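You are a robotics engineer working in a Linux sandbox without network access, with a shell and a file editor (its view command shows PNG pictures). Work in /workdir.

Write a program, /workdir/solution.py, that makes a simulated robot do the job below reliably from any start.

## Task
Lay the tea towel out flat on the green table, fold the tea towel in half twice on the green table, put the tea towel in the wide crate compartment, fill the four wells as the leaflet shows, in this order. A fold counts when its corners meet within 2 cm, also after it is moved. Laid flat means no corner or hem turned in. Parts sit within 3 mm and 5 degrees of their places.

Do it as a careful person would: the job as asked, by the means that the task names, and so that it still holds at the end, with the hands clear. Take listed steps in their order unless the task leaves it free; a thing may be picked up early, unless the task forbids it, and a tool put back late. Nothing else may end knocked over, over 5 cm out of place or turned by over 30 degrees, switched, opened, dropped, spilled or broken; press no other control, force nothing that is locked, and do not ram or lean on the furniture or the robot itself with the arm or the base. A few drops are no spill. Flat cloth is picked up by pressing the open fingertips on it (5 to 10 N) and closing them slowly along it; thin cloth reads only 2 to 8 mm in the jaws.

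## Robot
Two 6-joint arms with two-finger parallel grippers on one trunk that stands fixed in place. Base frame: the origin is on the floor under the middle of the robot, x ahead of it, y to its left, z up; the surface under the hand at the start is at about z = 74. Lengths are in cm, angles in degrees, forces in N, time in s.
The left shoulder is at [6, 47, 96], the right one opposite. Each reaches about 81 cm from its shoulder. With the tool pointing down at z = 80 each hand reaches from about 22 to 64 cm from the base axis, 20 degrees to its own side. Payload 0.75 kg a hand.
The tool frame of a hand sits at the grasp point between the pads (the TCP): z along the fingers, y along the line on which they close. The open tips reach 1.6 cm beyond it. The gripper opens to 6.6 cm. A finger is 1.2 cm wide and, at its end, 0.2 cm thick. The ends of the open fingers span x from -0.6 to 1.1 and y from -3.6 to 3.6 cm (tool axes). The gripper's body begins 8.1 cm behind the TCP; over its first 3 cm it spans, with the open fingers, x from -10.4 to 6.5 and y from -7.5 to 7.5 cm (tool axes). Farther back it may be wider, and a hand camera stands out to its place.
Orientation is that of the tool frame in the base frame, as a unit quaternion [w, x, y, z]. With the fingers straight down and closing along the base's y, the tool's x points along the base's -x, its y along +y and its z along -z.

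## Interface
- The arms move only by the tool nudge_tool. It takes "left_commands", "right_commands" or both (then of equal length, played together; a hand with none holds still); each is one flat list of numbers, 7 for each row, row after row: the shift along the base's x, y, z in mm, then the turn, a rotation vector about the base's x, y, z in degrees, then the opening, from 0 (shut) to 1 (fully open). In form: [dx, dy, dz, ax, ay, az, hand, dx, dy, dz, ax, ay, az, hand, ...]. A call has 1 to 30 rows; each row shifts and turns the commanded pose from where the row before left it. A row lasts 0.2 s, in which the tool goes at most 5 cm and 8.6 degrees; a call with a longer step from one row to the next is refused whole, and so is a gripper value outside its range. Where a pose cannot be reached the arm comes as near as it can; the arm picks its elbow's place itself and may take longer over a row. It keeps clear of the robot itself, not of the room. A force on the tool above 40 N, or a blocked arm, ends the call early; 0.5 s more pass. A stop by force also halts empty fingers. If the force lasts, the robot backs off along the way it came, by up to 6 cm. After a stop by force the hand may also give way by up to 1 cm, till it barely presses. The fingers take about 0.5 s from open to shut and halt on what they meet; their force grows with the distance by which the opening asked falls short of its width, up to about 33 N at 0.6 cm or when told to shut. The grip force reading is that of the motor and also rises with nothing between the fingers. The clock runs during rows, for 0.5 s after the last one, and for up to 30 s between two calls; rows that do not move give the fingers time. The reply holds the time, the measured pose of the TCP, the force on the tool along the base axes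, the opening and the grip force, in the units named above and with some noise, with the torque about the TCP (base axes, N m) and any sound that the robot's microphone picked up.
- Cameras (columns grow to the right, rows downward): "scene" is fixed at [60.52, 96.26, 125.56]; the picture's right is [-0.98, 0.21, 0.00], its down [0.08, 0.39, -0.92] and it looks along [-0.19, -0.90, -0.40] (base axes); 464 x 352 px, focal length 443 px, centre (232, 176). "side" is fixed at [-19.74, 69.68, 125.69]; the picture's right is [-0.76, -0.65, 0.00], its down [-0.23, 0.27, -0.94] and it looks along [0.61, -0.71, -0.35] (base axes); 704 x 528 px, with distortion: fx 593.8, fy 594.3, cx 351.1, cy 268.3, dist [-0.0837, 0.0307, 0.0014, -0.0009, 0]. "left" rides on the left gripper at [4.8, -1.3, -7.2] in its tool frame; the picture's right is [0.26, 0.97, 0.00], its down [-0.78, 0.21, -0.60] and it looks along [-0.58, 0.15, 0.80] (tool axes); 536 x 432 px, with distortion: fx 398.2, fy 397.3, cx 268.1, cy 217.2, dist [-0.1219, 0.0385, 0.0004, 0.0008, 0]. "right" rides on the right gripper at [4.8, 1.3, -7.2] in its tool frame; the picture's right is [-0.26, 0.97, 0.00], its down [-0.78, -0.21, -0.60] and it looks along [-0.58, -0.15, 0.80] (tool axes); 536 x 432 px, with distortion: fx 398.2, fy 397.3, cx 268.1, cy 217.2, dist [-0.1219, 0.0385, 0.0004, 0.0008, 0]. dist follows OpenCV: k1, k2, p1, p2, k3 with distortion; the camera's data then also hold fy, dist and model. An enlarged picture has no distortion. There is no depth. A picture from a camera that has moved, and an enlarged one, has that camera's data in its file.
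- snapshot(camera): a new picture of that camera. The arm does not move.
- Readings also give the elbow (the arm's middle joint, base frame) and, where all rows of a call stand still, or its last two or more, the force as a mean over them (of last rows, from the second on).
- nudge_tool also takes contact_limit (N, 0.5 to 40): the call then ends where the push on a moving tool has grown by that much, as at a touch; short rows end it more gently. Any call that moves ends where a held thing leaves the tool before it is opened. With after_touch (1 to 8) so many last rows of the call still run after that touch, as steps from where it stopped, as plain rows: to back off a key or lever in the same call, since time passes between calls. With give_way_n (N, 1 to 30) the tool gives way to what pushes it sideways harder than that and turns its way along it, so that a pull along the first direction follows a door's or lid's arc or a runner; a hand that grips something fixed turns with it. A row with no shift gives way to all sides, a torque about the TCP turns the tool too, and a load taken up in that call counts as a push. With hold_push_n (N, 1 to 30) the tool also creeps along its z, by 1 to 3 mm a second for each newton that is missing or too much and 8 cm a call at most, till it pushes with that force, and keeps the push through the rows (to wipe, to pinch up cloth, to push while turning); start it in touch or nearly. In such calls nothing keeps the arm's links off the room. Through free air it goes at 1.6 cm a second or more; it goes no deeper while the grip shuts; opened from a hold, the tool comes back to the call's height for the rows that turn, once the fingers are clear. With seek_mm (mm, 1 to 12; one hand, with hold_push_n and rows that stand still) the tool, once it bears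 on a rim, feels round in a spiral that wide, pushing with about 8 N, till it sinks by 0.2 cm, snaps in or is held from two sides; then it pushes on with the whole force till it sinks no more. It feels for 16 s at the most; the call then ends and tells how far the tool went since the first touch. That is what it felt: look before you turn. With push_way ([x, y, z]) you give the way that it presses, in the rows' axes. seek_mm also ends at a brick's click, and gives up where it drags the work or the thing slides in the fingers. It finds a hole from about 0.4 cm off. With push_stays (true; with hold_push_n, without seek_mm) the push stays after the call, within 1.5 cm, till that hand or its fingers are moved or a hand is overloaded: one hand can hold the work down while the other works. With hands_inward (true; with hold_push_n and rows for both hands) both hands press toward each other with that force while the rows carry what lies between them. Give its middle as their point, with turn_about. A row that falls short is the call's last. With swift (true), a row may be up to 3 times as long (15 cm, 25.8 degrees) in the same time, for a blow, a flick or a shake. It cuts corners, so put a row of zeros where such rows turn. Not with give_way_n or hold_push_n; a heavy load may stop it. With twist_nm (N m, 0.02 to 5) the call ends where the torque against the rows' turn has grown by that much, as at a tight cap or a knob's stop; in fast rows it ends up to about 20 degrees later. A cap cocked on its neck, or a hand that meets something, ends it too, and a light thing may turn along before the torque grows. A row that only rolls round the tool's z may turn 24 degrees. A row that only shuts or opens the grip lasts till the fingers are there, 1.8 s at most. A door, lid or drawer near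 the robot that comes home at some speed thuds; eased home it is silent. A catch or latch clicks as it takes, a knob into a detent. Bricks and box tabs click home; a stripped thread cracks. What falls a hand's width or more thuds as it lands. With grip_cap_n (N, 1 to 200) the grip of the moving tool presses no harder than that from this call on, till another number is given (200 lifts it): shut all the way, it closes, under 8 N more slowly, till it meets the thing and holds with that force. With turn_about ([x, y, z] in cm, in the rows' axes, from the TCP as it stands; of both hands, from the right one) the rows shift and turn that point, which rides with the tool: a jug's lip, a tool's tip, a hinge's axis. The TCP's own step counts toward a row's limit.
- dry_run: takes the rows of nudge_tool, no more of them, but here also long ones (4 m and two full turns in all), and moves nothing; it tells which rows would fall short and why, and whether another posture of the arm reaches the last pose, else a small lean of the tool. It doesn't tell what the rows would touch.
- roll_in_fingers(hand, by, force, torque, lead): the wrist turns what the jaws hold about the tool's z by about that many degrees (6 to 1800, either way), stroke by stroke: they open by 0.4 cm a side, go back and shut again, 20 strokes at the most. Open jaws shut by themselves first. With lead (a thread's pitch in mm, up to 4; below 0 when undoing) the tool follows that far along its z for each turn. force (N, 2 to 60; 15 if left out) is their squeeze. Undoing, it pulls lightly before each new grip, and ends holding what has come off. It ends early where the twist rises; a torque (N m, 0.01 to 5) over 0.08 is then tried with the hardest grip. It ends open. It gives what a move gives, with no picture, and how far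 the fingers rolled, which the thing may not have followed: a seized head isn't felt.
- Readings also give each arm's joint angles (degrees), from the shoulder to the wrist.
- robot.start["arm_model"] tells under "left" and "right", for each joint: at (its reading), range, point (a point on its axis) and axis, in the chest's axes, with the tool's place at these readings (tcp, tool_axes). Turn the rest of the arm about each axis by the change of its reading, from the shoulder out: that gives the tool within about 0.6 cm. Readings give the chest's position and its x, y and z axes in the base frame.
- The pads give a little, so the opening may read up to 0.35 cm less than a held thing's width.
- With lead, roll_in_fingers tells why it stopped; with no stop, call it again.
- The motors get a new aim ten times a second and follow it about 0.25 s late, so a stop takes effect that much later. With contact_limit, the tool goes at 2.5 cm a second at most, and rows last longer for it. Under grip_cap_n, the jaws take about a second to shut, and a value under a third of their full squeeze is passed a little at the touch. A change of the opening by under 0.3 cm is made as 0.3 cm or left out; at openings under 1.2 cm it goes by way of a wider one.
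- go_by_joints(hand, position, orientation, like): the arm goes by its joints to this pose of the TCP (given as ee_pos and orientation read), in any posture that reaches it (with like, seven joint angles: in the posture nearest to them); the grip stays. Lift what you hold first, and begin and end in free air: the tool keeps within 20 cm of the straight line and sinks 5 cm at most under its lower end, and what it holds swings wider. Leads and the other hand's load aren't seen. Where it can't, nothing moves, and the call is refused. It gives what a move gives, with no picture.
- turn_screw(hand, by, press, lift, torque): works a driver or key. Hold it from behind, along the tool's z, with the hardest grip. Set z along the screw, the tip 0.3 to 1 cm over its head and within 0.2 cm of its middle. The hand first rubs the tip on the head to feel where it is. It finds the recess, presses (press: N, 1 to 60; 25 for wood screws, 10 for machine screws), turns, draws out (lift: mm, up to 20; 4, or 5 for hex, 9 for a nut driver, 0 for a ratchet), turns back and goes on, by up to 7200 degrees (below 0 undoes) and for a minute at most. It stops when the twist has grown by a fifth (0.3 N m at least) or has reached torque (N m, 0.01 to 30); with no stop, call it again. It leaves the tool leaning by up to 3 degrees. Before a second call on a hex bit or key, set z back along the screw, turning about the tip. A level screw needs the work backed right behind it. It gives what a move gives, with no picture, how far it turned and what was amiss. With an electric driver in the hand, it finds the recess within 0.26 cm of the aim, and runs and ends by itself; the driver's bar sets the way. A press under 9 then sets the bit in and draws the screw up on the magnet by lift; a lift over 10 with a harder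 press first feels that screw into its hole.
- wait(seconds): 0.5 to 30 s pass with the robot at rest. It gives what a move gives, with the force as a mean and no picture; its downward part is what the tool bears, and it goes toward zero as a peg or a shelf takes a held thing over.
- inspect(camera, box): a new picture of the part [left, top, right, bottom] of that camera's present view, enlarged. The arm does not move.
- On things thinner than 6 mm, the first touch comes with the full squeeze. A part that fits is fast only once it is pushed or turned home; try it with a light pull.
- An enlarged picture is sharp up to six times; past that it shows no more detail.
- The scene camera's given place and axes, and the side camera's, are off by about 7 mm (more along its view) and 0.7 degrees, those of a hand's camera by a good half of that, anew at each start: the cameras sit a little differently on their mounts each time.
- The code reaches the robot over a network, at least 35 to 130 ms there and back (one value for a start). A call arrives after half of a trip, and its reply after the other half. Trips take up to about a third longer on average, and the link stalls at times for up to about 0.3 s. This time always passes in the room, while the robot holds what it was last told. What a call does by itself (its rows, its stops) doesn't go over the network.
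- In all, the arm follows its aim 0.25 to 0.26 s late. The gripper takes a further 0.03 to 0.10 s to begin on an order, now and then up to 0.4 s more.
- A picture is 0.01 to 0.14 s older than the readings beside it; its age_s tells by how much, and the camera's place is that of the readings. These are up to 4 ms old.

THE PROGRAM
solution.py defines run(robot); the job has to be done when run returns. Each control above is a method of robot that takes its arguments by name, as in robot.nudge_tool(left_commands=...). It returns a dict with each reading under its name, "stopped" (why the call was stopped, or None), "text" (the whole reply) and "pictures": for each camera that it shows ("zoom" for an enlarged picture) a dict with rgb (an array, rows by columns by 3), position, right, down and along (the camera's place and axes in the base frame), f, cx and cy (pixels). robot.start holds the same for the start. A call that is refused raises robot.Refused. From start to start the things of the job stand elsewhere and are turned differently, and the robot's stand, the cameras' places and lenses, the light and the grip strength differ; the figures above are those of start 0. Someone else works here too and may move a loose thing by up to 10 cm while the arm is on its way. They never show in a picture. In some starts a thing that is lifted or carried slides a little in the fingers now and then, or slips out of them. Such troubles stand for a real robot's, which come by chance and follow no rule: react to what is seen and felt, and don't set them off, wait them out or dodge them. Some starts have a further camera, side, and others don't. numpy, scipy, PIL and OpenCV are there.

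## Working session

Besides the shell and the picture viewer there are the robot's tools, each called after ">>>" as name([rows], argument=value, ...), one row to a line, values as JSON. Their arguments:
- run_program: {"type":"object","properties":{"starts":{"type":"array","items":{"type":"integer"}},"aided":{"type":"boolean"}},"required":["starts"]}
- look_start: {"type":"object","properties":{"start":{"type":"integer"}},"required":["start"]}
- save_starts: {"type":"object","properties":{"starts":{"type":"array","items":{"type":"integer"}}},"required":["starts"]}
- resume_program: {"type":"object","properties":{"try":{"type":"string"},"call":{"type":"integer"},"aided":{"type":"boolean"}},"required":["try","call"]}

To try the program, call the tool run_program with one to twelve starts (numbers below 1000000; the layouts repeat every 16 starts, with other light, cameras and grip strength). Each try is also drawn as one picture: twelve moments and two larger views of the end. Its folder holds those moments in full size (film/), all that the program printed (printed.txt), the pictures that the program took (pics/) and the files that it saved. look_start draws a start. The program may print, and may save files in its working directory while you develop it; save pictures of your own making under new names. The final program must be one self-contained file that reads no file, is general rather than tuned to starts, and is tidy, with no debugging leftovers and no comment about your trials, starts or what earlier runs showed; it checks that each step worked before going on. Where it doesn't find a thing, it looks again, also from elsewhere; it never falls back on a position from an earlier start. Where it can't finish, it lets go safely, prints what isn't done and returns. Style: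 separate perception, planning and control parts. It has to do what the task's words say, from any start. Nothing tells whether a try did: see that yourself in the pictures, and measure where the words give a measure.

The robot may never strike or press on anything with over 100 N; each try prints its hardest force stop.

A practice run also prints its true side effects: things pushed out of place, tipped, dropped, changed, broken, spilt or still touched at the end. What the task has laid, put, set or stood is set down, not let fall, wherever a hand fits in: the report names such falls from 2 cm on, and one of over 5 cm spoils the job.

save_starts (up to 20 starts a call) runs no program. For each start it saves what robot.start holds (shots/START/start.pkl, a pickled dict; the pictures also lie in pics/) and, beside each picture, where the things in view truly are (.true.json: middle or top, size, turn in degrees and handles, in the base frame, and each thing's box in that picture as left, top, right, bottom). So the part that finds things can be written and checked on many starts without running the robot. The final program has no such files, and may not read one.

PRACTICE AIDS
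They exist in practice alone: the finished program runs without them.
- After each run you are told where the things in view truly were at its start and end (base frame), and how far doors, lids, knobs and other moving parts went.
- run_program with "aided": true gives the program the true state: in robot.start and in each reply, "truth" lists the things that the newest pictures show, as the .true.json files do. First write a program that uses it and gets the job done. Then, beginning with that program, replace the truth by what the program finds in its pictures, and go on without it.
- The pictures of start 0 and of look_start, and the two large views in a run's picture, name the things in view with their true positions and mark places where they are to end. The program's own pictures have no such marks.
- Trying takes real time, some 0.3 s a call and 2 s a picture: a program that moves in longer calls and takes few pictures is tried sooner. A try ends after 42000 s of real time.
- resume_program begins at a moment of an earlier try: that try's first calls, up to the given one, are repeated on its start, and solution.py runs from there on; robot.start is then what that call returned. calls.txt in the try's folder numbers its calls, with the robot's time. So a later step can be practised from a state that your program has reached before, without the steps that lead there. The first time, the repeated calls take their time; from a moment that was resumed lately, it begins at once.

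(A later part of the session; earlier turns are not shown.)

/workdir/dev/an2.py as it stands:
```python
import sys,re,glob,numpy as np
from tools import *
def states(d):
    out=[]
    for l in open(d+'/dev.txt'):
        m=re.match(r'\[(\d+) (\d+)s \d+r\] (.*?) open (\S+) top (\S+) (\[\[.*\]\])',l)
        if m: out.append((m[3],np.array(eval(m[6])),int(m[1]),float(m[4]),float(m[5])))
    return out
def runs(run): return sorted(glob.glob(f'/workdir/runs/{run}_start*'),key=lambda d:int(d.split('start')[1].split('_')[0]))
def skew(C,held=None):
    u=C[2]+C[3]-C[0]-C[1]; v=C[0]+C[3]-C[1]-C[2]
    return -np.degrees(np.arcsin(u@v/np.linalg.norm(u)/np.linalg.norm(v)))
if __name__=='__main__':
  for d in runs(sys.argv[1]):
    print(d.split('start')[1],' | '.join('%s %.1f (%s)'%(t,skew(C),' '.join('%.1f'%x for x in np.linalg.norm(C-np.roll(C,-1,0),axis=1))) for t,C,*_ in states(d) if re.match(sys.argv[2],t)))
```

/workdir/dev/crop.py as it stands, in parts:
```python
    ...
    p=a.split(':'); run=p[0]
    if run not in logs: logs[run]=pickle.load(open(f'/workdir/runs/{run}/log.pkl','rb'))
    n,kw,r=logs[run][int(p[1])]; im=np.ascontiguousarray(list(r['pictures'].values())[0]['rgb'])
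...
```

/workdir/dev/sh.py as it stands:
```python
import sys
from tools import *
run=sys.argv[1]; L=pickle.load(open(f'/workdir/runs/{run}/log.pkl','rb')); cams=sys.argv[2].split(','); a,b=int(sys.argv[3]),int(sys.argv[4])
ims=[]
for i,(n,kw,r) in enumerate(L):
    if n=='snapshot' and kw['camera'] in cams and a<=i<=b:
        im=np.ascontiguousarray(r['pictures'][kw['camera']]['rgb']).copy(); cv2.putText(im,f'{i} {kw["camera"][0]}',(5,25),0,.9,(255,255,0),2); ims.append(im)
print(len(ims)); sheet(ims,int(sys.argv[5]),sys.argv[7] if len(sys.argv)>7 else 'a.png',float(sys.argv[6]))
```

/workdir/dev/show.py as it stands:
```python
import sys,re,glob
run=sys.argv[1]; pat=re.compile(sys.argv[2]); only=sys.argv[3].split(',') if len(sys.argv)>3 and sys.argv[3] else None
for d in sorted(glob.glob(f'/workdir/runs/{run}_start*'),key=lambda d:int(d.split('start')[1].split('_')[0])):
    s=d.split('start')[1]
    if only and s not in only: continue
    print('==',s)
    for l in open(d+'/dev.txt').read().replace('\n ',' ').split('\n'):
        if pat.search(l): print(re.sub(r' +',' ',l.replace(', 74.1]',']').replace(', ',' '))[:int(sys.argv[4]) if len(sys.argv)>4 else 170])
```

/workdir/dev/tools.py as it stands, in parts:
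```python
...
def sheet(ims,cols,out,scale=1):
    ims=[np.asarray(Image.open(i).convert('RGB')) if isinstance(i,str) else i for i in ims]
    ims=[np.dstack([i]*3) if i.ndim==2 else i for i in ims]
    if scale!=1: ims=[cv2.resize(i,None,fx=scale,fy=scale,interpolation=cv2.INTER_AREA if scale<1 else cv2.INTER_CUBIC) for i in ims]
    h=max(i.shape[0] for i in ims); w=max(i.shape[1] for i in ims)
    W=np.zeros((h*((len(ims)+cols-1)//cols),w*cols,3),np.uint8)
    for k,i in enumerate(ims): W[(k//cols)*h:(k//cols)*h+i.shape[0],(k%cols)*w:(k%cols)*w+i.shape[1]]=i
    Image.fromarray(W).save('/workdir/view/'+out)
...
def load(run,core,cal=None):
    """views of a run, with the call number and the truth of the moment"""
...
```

View /workdir/view/a.png

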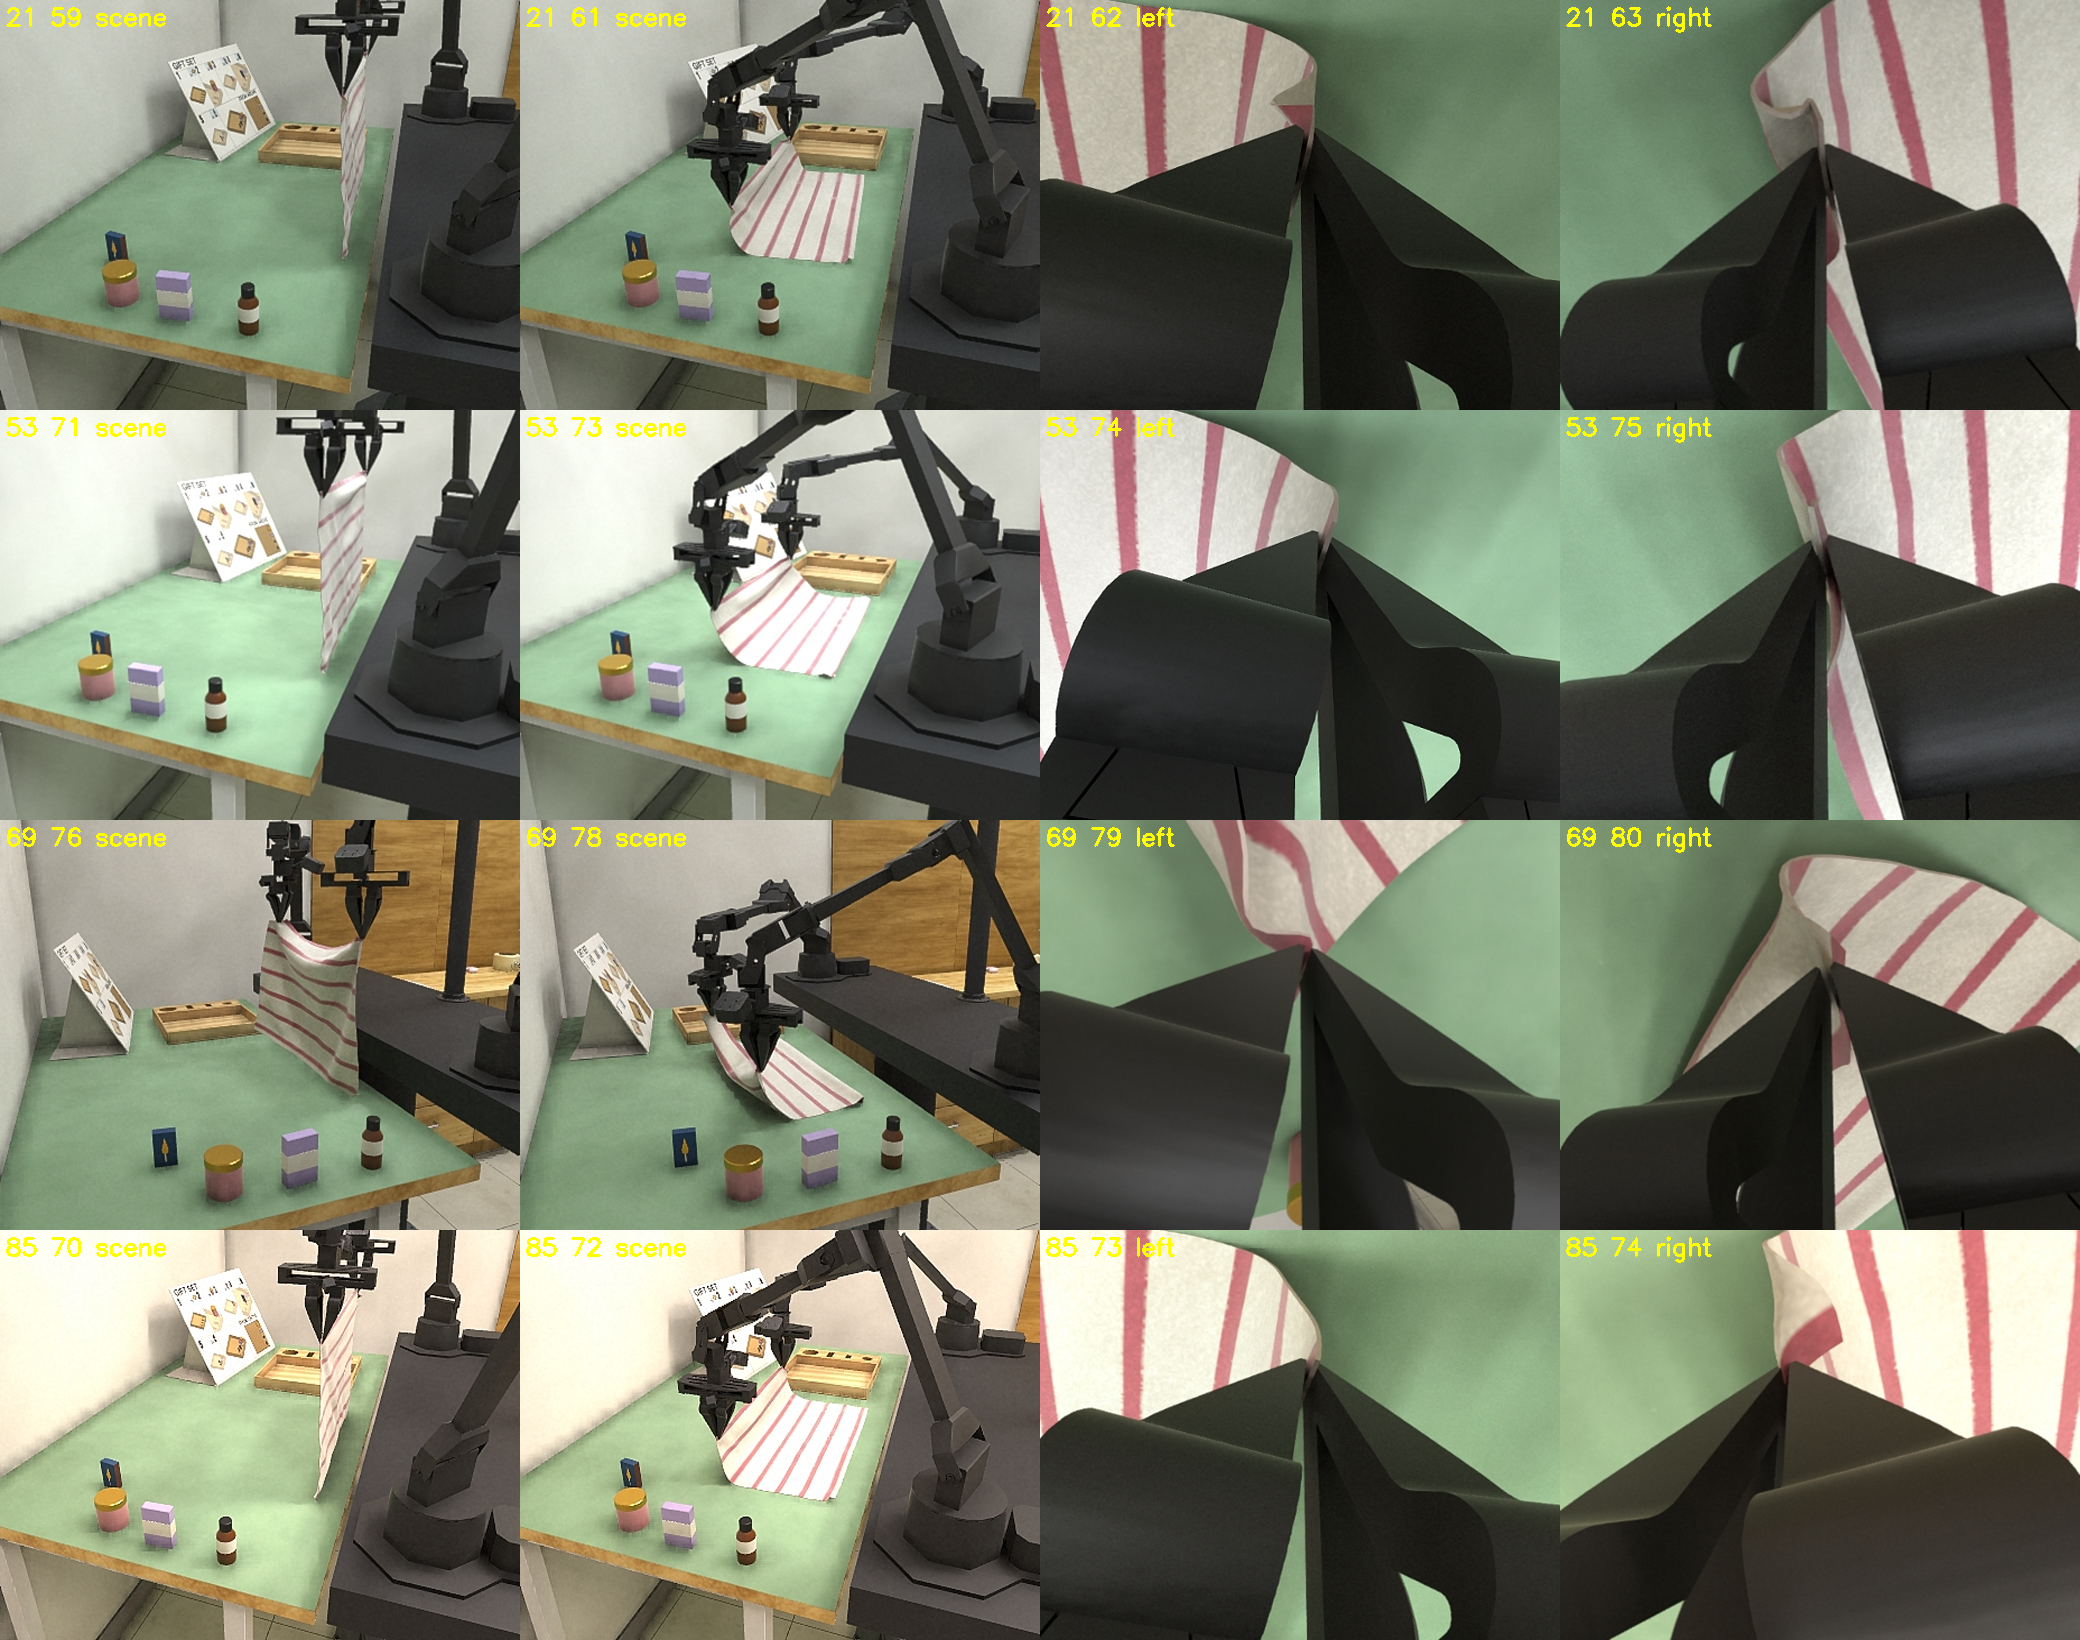

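```bash
cd /workdir/dev; python3 show.py 014 'hung |flipped |over |held1|FOLD1 open|down|aim' 35 170 | head -12; python3 - <<'E'
from an2 import *
for d in runs('014'):
    S={t:C for t,C,n,*_ in states(d)}
    print(d[-8:], 'flipped',S['flipped'][[3,0],:2].ravel(),'over',S['over'][[3,0],:2].ravel(),'end',S['FOLD1'][[3,0],:2].ravel())
E
python3 sh.py 014_start35 left,right,scene 85 100 4 .8
```

```text
== 35
[77 140s 786r] hung open 0.18 top 106.9 [[37.4 -12.8 79.5] [27.0 -10.5 105.3] [27.9 29.7 104.8] [25.2 29.1 77.0]]
[79 145s 820r] flipped open 0.6 top 85.8 [[43.1 -8.3] [50.7 -10.7 84.3] [51.6 29.3 83.8] [31.9 29.1 75.0]]
[88 149s 861r] over open 0.54 top 82.5 [[47.2 -6.2] [47.8 -4.5 80.9] [38.6 28.3 80.5] [28.8 28.5 75.0]]
[89 152s 879r] down l tip [31.94 27.45 74.92] err [-0.11 -0.05 -0.08] op 0.24
[89 152s 879r] down r tip [48.17 -3.12 74.78] err [-0.02 -0.17 -0.22] op 0.2
[89 152s 879r] aim [array([32.05 27.5 ]) array([48.2 -2.95])]
[90 152s 880r] held1 open 0.51 top 78.2 [[47.3 -6.2] [47.8 -3.2 75.3] [32.3 27.4 75.0] [25.9 28.4 75.0]]
[98 160s 908r] FOLD1 open 0.52 top 78.1 [[45.6 -7.7] [46.5 -5.1 74.4] [29.9 27.5 74.2] [26.2 28.4 75.0]]
[121 192s 1187r] down r tip [41.73 -2.47 75.37] err [-0.19 0.3 0.07] op 0.32
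[121 192s 1187r] aim (array([41.92 -2.77 74. ]) -12.484658572716512)
4_start3 flipped [ 32.7  31.1  32.8 -13.9] over [ 33.1  30.8  32.4 -14. ] end [ 33.2  30.9  32.4 -14. ]
4_start5 flipped [ 29.7  28.9  32.3 -15.4] over [ 30.6  28.7  31.4 -15.8] end [ 30.8  28.5  30.5 -16.3]
_start19 flipped [ 31.   30.6  29.3 -14.1] over [ 32.3  30.   27.6 -14.6] end [ 32.6  29.3  26.3 -15.1]
_start21 flipped [ 27.7  28.3  30.7 -16.1] over [ 29.1  27.8  29.2 -16.9] end [ 28.9  27.3  27.8 -17.6]
_start35 flipped [31.9 29.1 43.1 -8.3] over [28.8 28.5 47.2 -6.2] end [26.2 28.4 45.6 -7.7]
_start37 flipped [ 29.7  32.   31.4 -13.5] over [ 29.7  32.   31.8 -13.5] end [ 29.6  32.1  31.8 -13.1]
_start51 flipped [ 31.5  30.8  30.2 -13.9] over [ 32.6  30.4  28.9 -14.3] end [ 33.   29.7  27.7 -14.9]
_start53 flipped [ 26.9  28.5  30.8 -15. ] over [ 27.6  28.4  30.8 -15.1] end [ 28.1  28.6  30.7 -15.1]
_start67 flipped [ 31.6  30.6  32.3 -14.2] over [ 31.9  30.5  31.8 -14.4] end [ 30.7  29.9  31.6 -14.6]
_start69 flipped [ 29.9  28.5  32.7 -15.3] over [ 29.9  28.4  32.6 -15.4] end [ 29.9  28.4  32.6 -15.5]
_start83 flipped [ 29.2  29.7  28.5 -14.8] over [ 30.7  29.2  26.5 -15.4] end [ 31.2  28.4  24.7 -16.2]
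_start85 flipped [ 26.9  30.4  26.6 -14.3] over [ 27.8  30.1  25.6 -14.7] end [ 28.4  29.6  24.1 -15.2]
9
```

View /workdir/view/a.png

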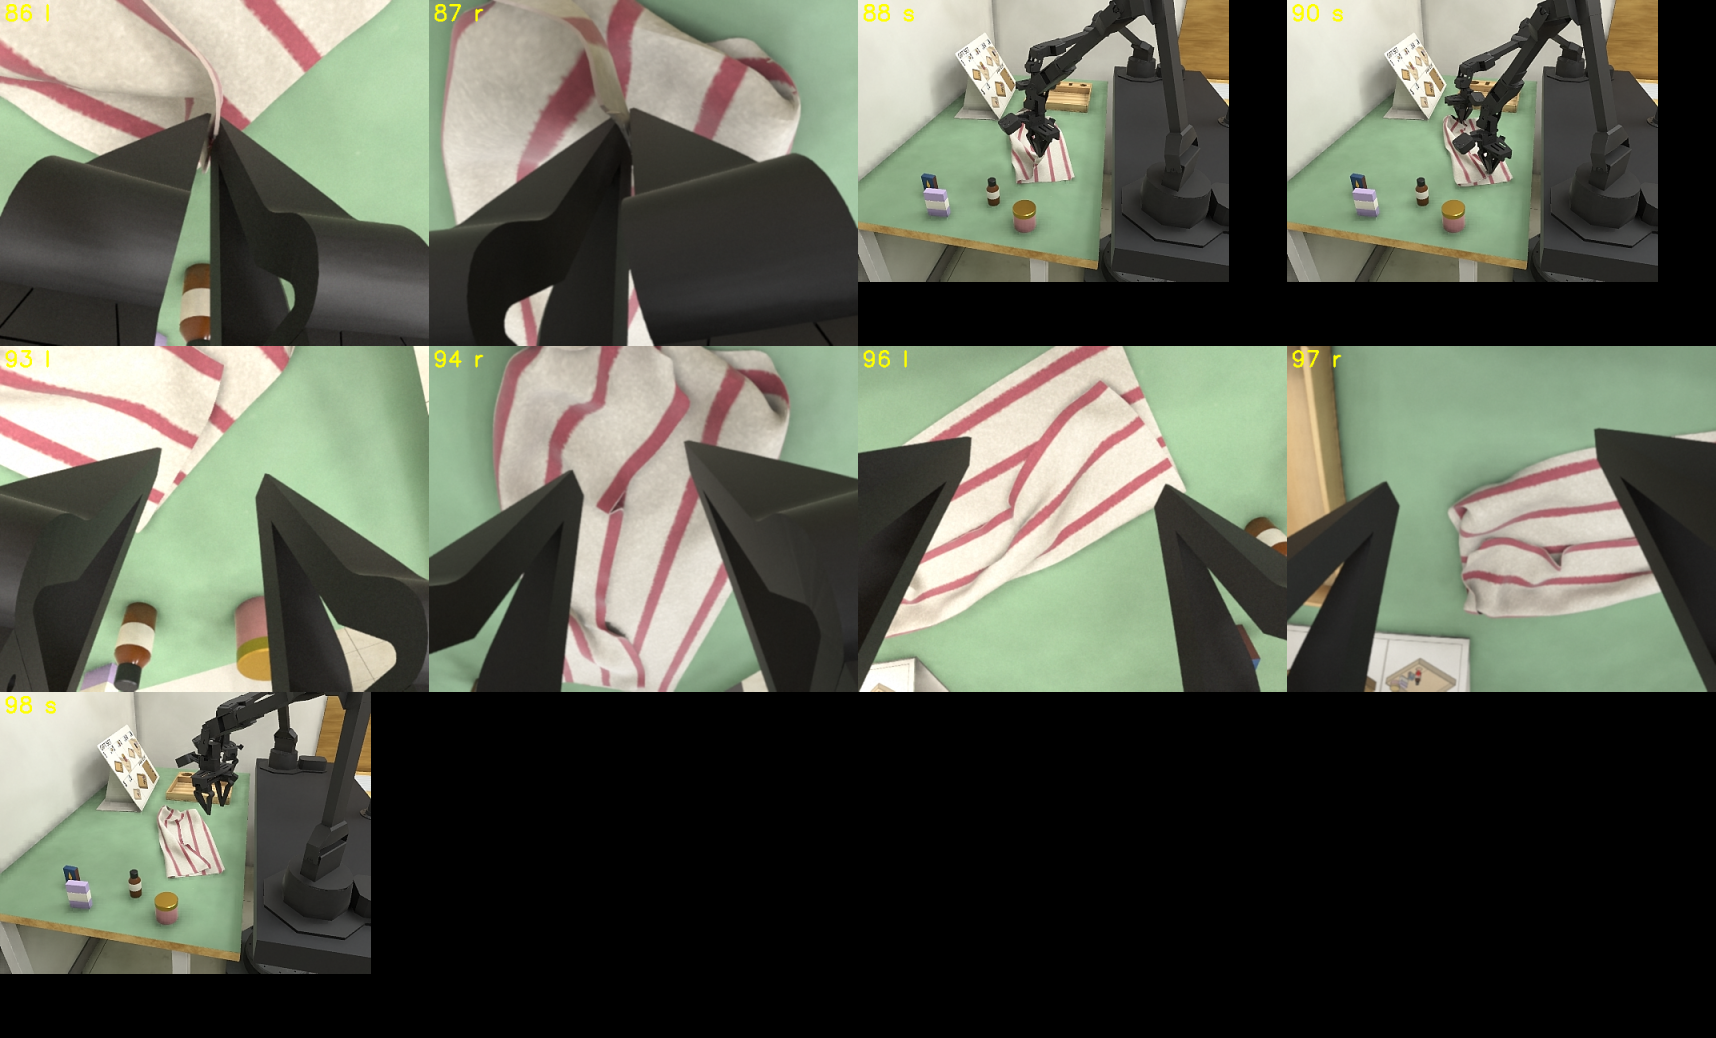

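```bash
cd /workdir/dev; python3 - <<'E'
from an2 import *
for run in ('013','014','015'):
  for d in runs(run):
    S={t:C for t,C,n,*_ in states(d)}
    if 'FOLD1' not in S or 'hung' not in S: continue
    v=[l for l in open(d+'/dev.txt') if 'variant' in l][0].split('variant')[1][:45].replace("'",'')
    print(d[-11:], v.strip(),'| hung',S['hung'][[3,0]].ravel(), 'flip',S['flipped'][[3,0],:2].ravel(),'mv',(S['over']-S['flipped'])[[3,0],0],(S['FOLD1']-S['over'])[[3,0],0],'gap',(S['FOLD1'][[2,1]]-S['FOLD1'][[3,0]])[:,:2].ravel())
E
```

```text
/014_start3 {swing: 0, sweep: 1.0, drop: 0.8, sid | hung [ 29.8  31.   77.3  29.9 -14.   77.6] flip [ 32.7  31.1  32.8 -13.9] mv [ 0.4 -0.4] [0.1 0. ] gap [-1.   0.   1.2  1.2]
/014_start5 {swing: 0, sweep: 1.0, drop: 1.8, sid | hung [ 25.7  29.1  76.5  29.3 -15.3  78.7] flip [ 29.7  28.9  32.3 -15.4] mv [ 0.9 -0.9] [ 0.2 -0.9] gap [ 1.1 -0.3  2.6  2.1]
014_start19 {swing: 45, sweep: 0.0, drop: 1.8, si | hung [ 25.5  30.6  76.4  25.3 -14.5  75.9] flip [ 31.   30.6  29.3 -14.1] mv [ 1.3 -1.7] [ 0.3 -1.3] gap [-1.   0.3  1.7  1.9]
014_start21 {swing: 45, sweep: 1.0, drop: 0.8, si | hung [ 24.3  28.5  74.9  26.4 -16.4  78. ] flip [ 27.7  28.3  30.7 -16.1] mv [ 1.4 -1.5] [-0.2 -1.4] gap [-0.6 -0.2  0.8  0.9]
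014_start35 {swing: 0, sweep: 1.0, drop: 0.8, sid | hung [ 25.2  29.1  77.   37.4 -12.8  79.5] flip [31.9 29.1 43.1 -8.3] mv [-3.1  4.1] [-2.6 -1.6] gap [ 3.7 -0.9  0.9  2.6]
014_start37 {swing: 0, sweep: 0.0, drop: 1.8, sid | hung [ 27.6  31.5  75.9  27.5 -13.7  76.8] flip [ 29.7  32.   31.4 -13.5] mv [0.  0.4] [-0.1  0. ] gap [ 1.9  1.1 -0.1  3.1]
014_start51 {swing: 45, sweep: 1.0, drop: 1.8, si | hung [ 26.2  31.   76.7  26.9 -13.8  75.6] flip [ 31.5  30.8  30.2 -13.9] mv [ 1.1 -1.3] [ 0.4 -1.2] gap [ 0.4 -0.3  1.   0. ]
014_start53 {swing: 45, sweep: 1.0, drop: 0.8, si | hung [ 24.7  29.6  75.   27.2 -15.5  76.5] flip [ 26.9  28.5  30.8 -15. ] mv [0.7 0. ] [ 0.5 -0.1] gap [-0.1 -0.2  1.8  0.8]
014_start67 {swing: 0, sweep: 0.0, drop: 0.8, sid | hung [ 29.9  30.6  76.6  30.3 -13.9  77.5] flip [ 31.6  30.6  32.3 -14.2] mv [ 0.3 -0.5] [-1.2 -0.2] gap [ 1.2 -0.3  1.3  1.4]
014_start69 {swing: 0, sweep: 1.0, drop: 1.8, sid | hung [ 25.9  29.2  75.2  32.9 -14.8  77.3] flip [ 29.9  28.5  32.7 -15.3] mv [ 0.  -0.1] [0. 0.] gap [ 2.2 -1.   1.4  1.8]
014_start83 {swing: 45, sweep: 1.0, drop: 1.8, si | hung [ 26.3  30.   75.1  26.4 -14.8  75.8] flip [ 29.2  29.7  28.5 -14.8] mv [ 1.5 -2. ] [ 0.5 -1.8] gap [ 0.4 -0.3  2.4  1.6]
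014_start85 {swing: 45, sweep: 0.0, drop: 0.8, si | hung [ 25.   30.3  74.3  28.  -14.3  74.3] flip [ 26.9  30.4  26.6 -14.3] mv [ 0.9 -1. ] [ 0.6 -1.5] gap [-0.3 -0.1  2.6  0.9]
/015_start3 {s: 5.0, apex: 0.95, side: 7.4, kind | hung [25.  26.6 76.  26.4 -8.  75.3] flip [29.7 28.7 30.2 -9.3] mv [ 2.  -0.1] [0.5 0. ] gap [-1.6 -2.2  2.   2.2]
/015_start5 {s: 5.0, apex: 1.05, side: 7.4, kind | hung [ 30.3  33.9  74.1  22.7 -10.7  75.9] flip [ 30.6  33.6  28.3 -11.2] mv [-0.7 -1.5] [-1.6 -0.4] gap [ 1.2 -0.7  1.1  1.3]
015_start21 {s: 7.5, apex: 1.05, side: 5.0, kind | hung [ 25.4  30.1  75.7  25.9 -10.8  76.1] flip [ 28.2  30.2  29.1 -11.5] mv [ 1.4 -1.7] [ 0.1 -0.2] gap [ 2.4 -3.8  0.5  2.6]
015_start35 {s: 5.0, apex: 0.95, side: 5.0, kind | hung [ 23.6  30.2  75.6  25.2 -10.6  76. ] flip [ 30.1  33.2  28.8 -11.8] mv [ 1.6 -3. ] [ 0.1 -1.2] gap [ 6.5 -1.6  0.9  2.5]
015_start37 {s: 5.0, apex: 1.05, side: 5.0, kind | hung [25.8 21.2 78.3 27.1 -8.1 82.8] flip [32.3 20.3 38.8 -8.1] mv [-0.2  3.2] [-0.6 -2.6] gap [ 2.5 -0.4  4.3  7.7]
015_start51 {s: 7.5, apex: 0.95, side: 7.4, kind | hung [25.7 31.3 74.8 25.7 -7.2 74.7] flip [ 31.9  34.8  30.2 -10.5] mv [-0.1 -1.1] [ 0.  -0.3] gap [ 0.3 -2.5  1.5  2.4]
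015_start69 {s: 5.0, apex: 1.05, side: 5.0, kind | hung [25.2 32.  75.1 25.8 -9.9 75.3] flip [28.  35.1 28.6 -9.9] mv [-0.1  0.1] [-0.4  0. ] gap [-0.2 -1.  -1.1  0.9]
```

```bash
cd /workdir/dev; python3 - <<'E'
from an2 import *
ims=[]
for s in (5,69,51):
    d=f'/workdir/runs/015_start{s}'; L=pickle.load(open(d+'/log.pkl','rb')); S={t:n for t,C,n,*_ in states(d)}
    for i in (S['over0']-2,S['over0']-1,S['over']-2,S['over']-1):
        n,kw,r=L[i]; im=np.ascontiguousarray(list(r['pictures'].values())[0]['rgb']).copy(); im=cv2.resize(im,(480,387),interpolation=cv2.INTER_CUBIC); cv2.putText(im,f'{s} {i} {kw["camera"]}',(5,25),0,.8,(255,255,0),2); ims.append(im)
sheet(ims[:16],4,'a.png')
E
```

```text
(no output)
```

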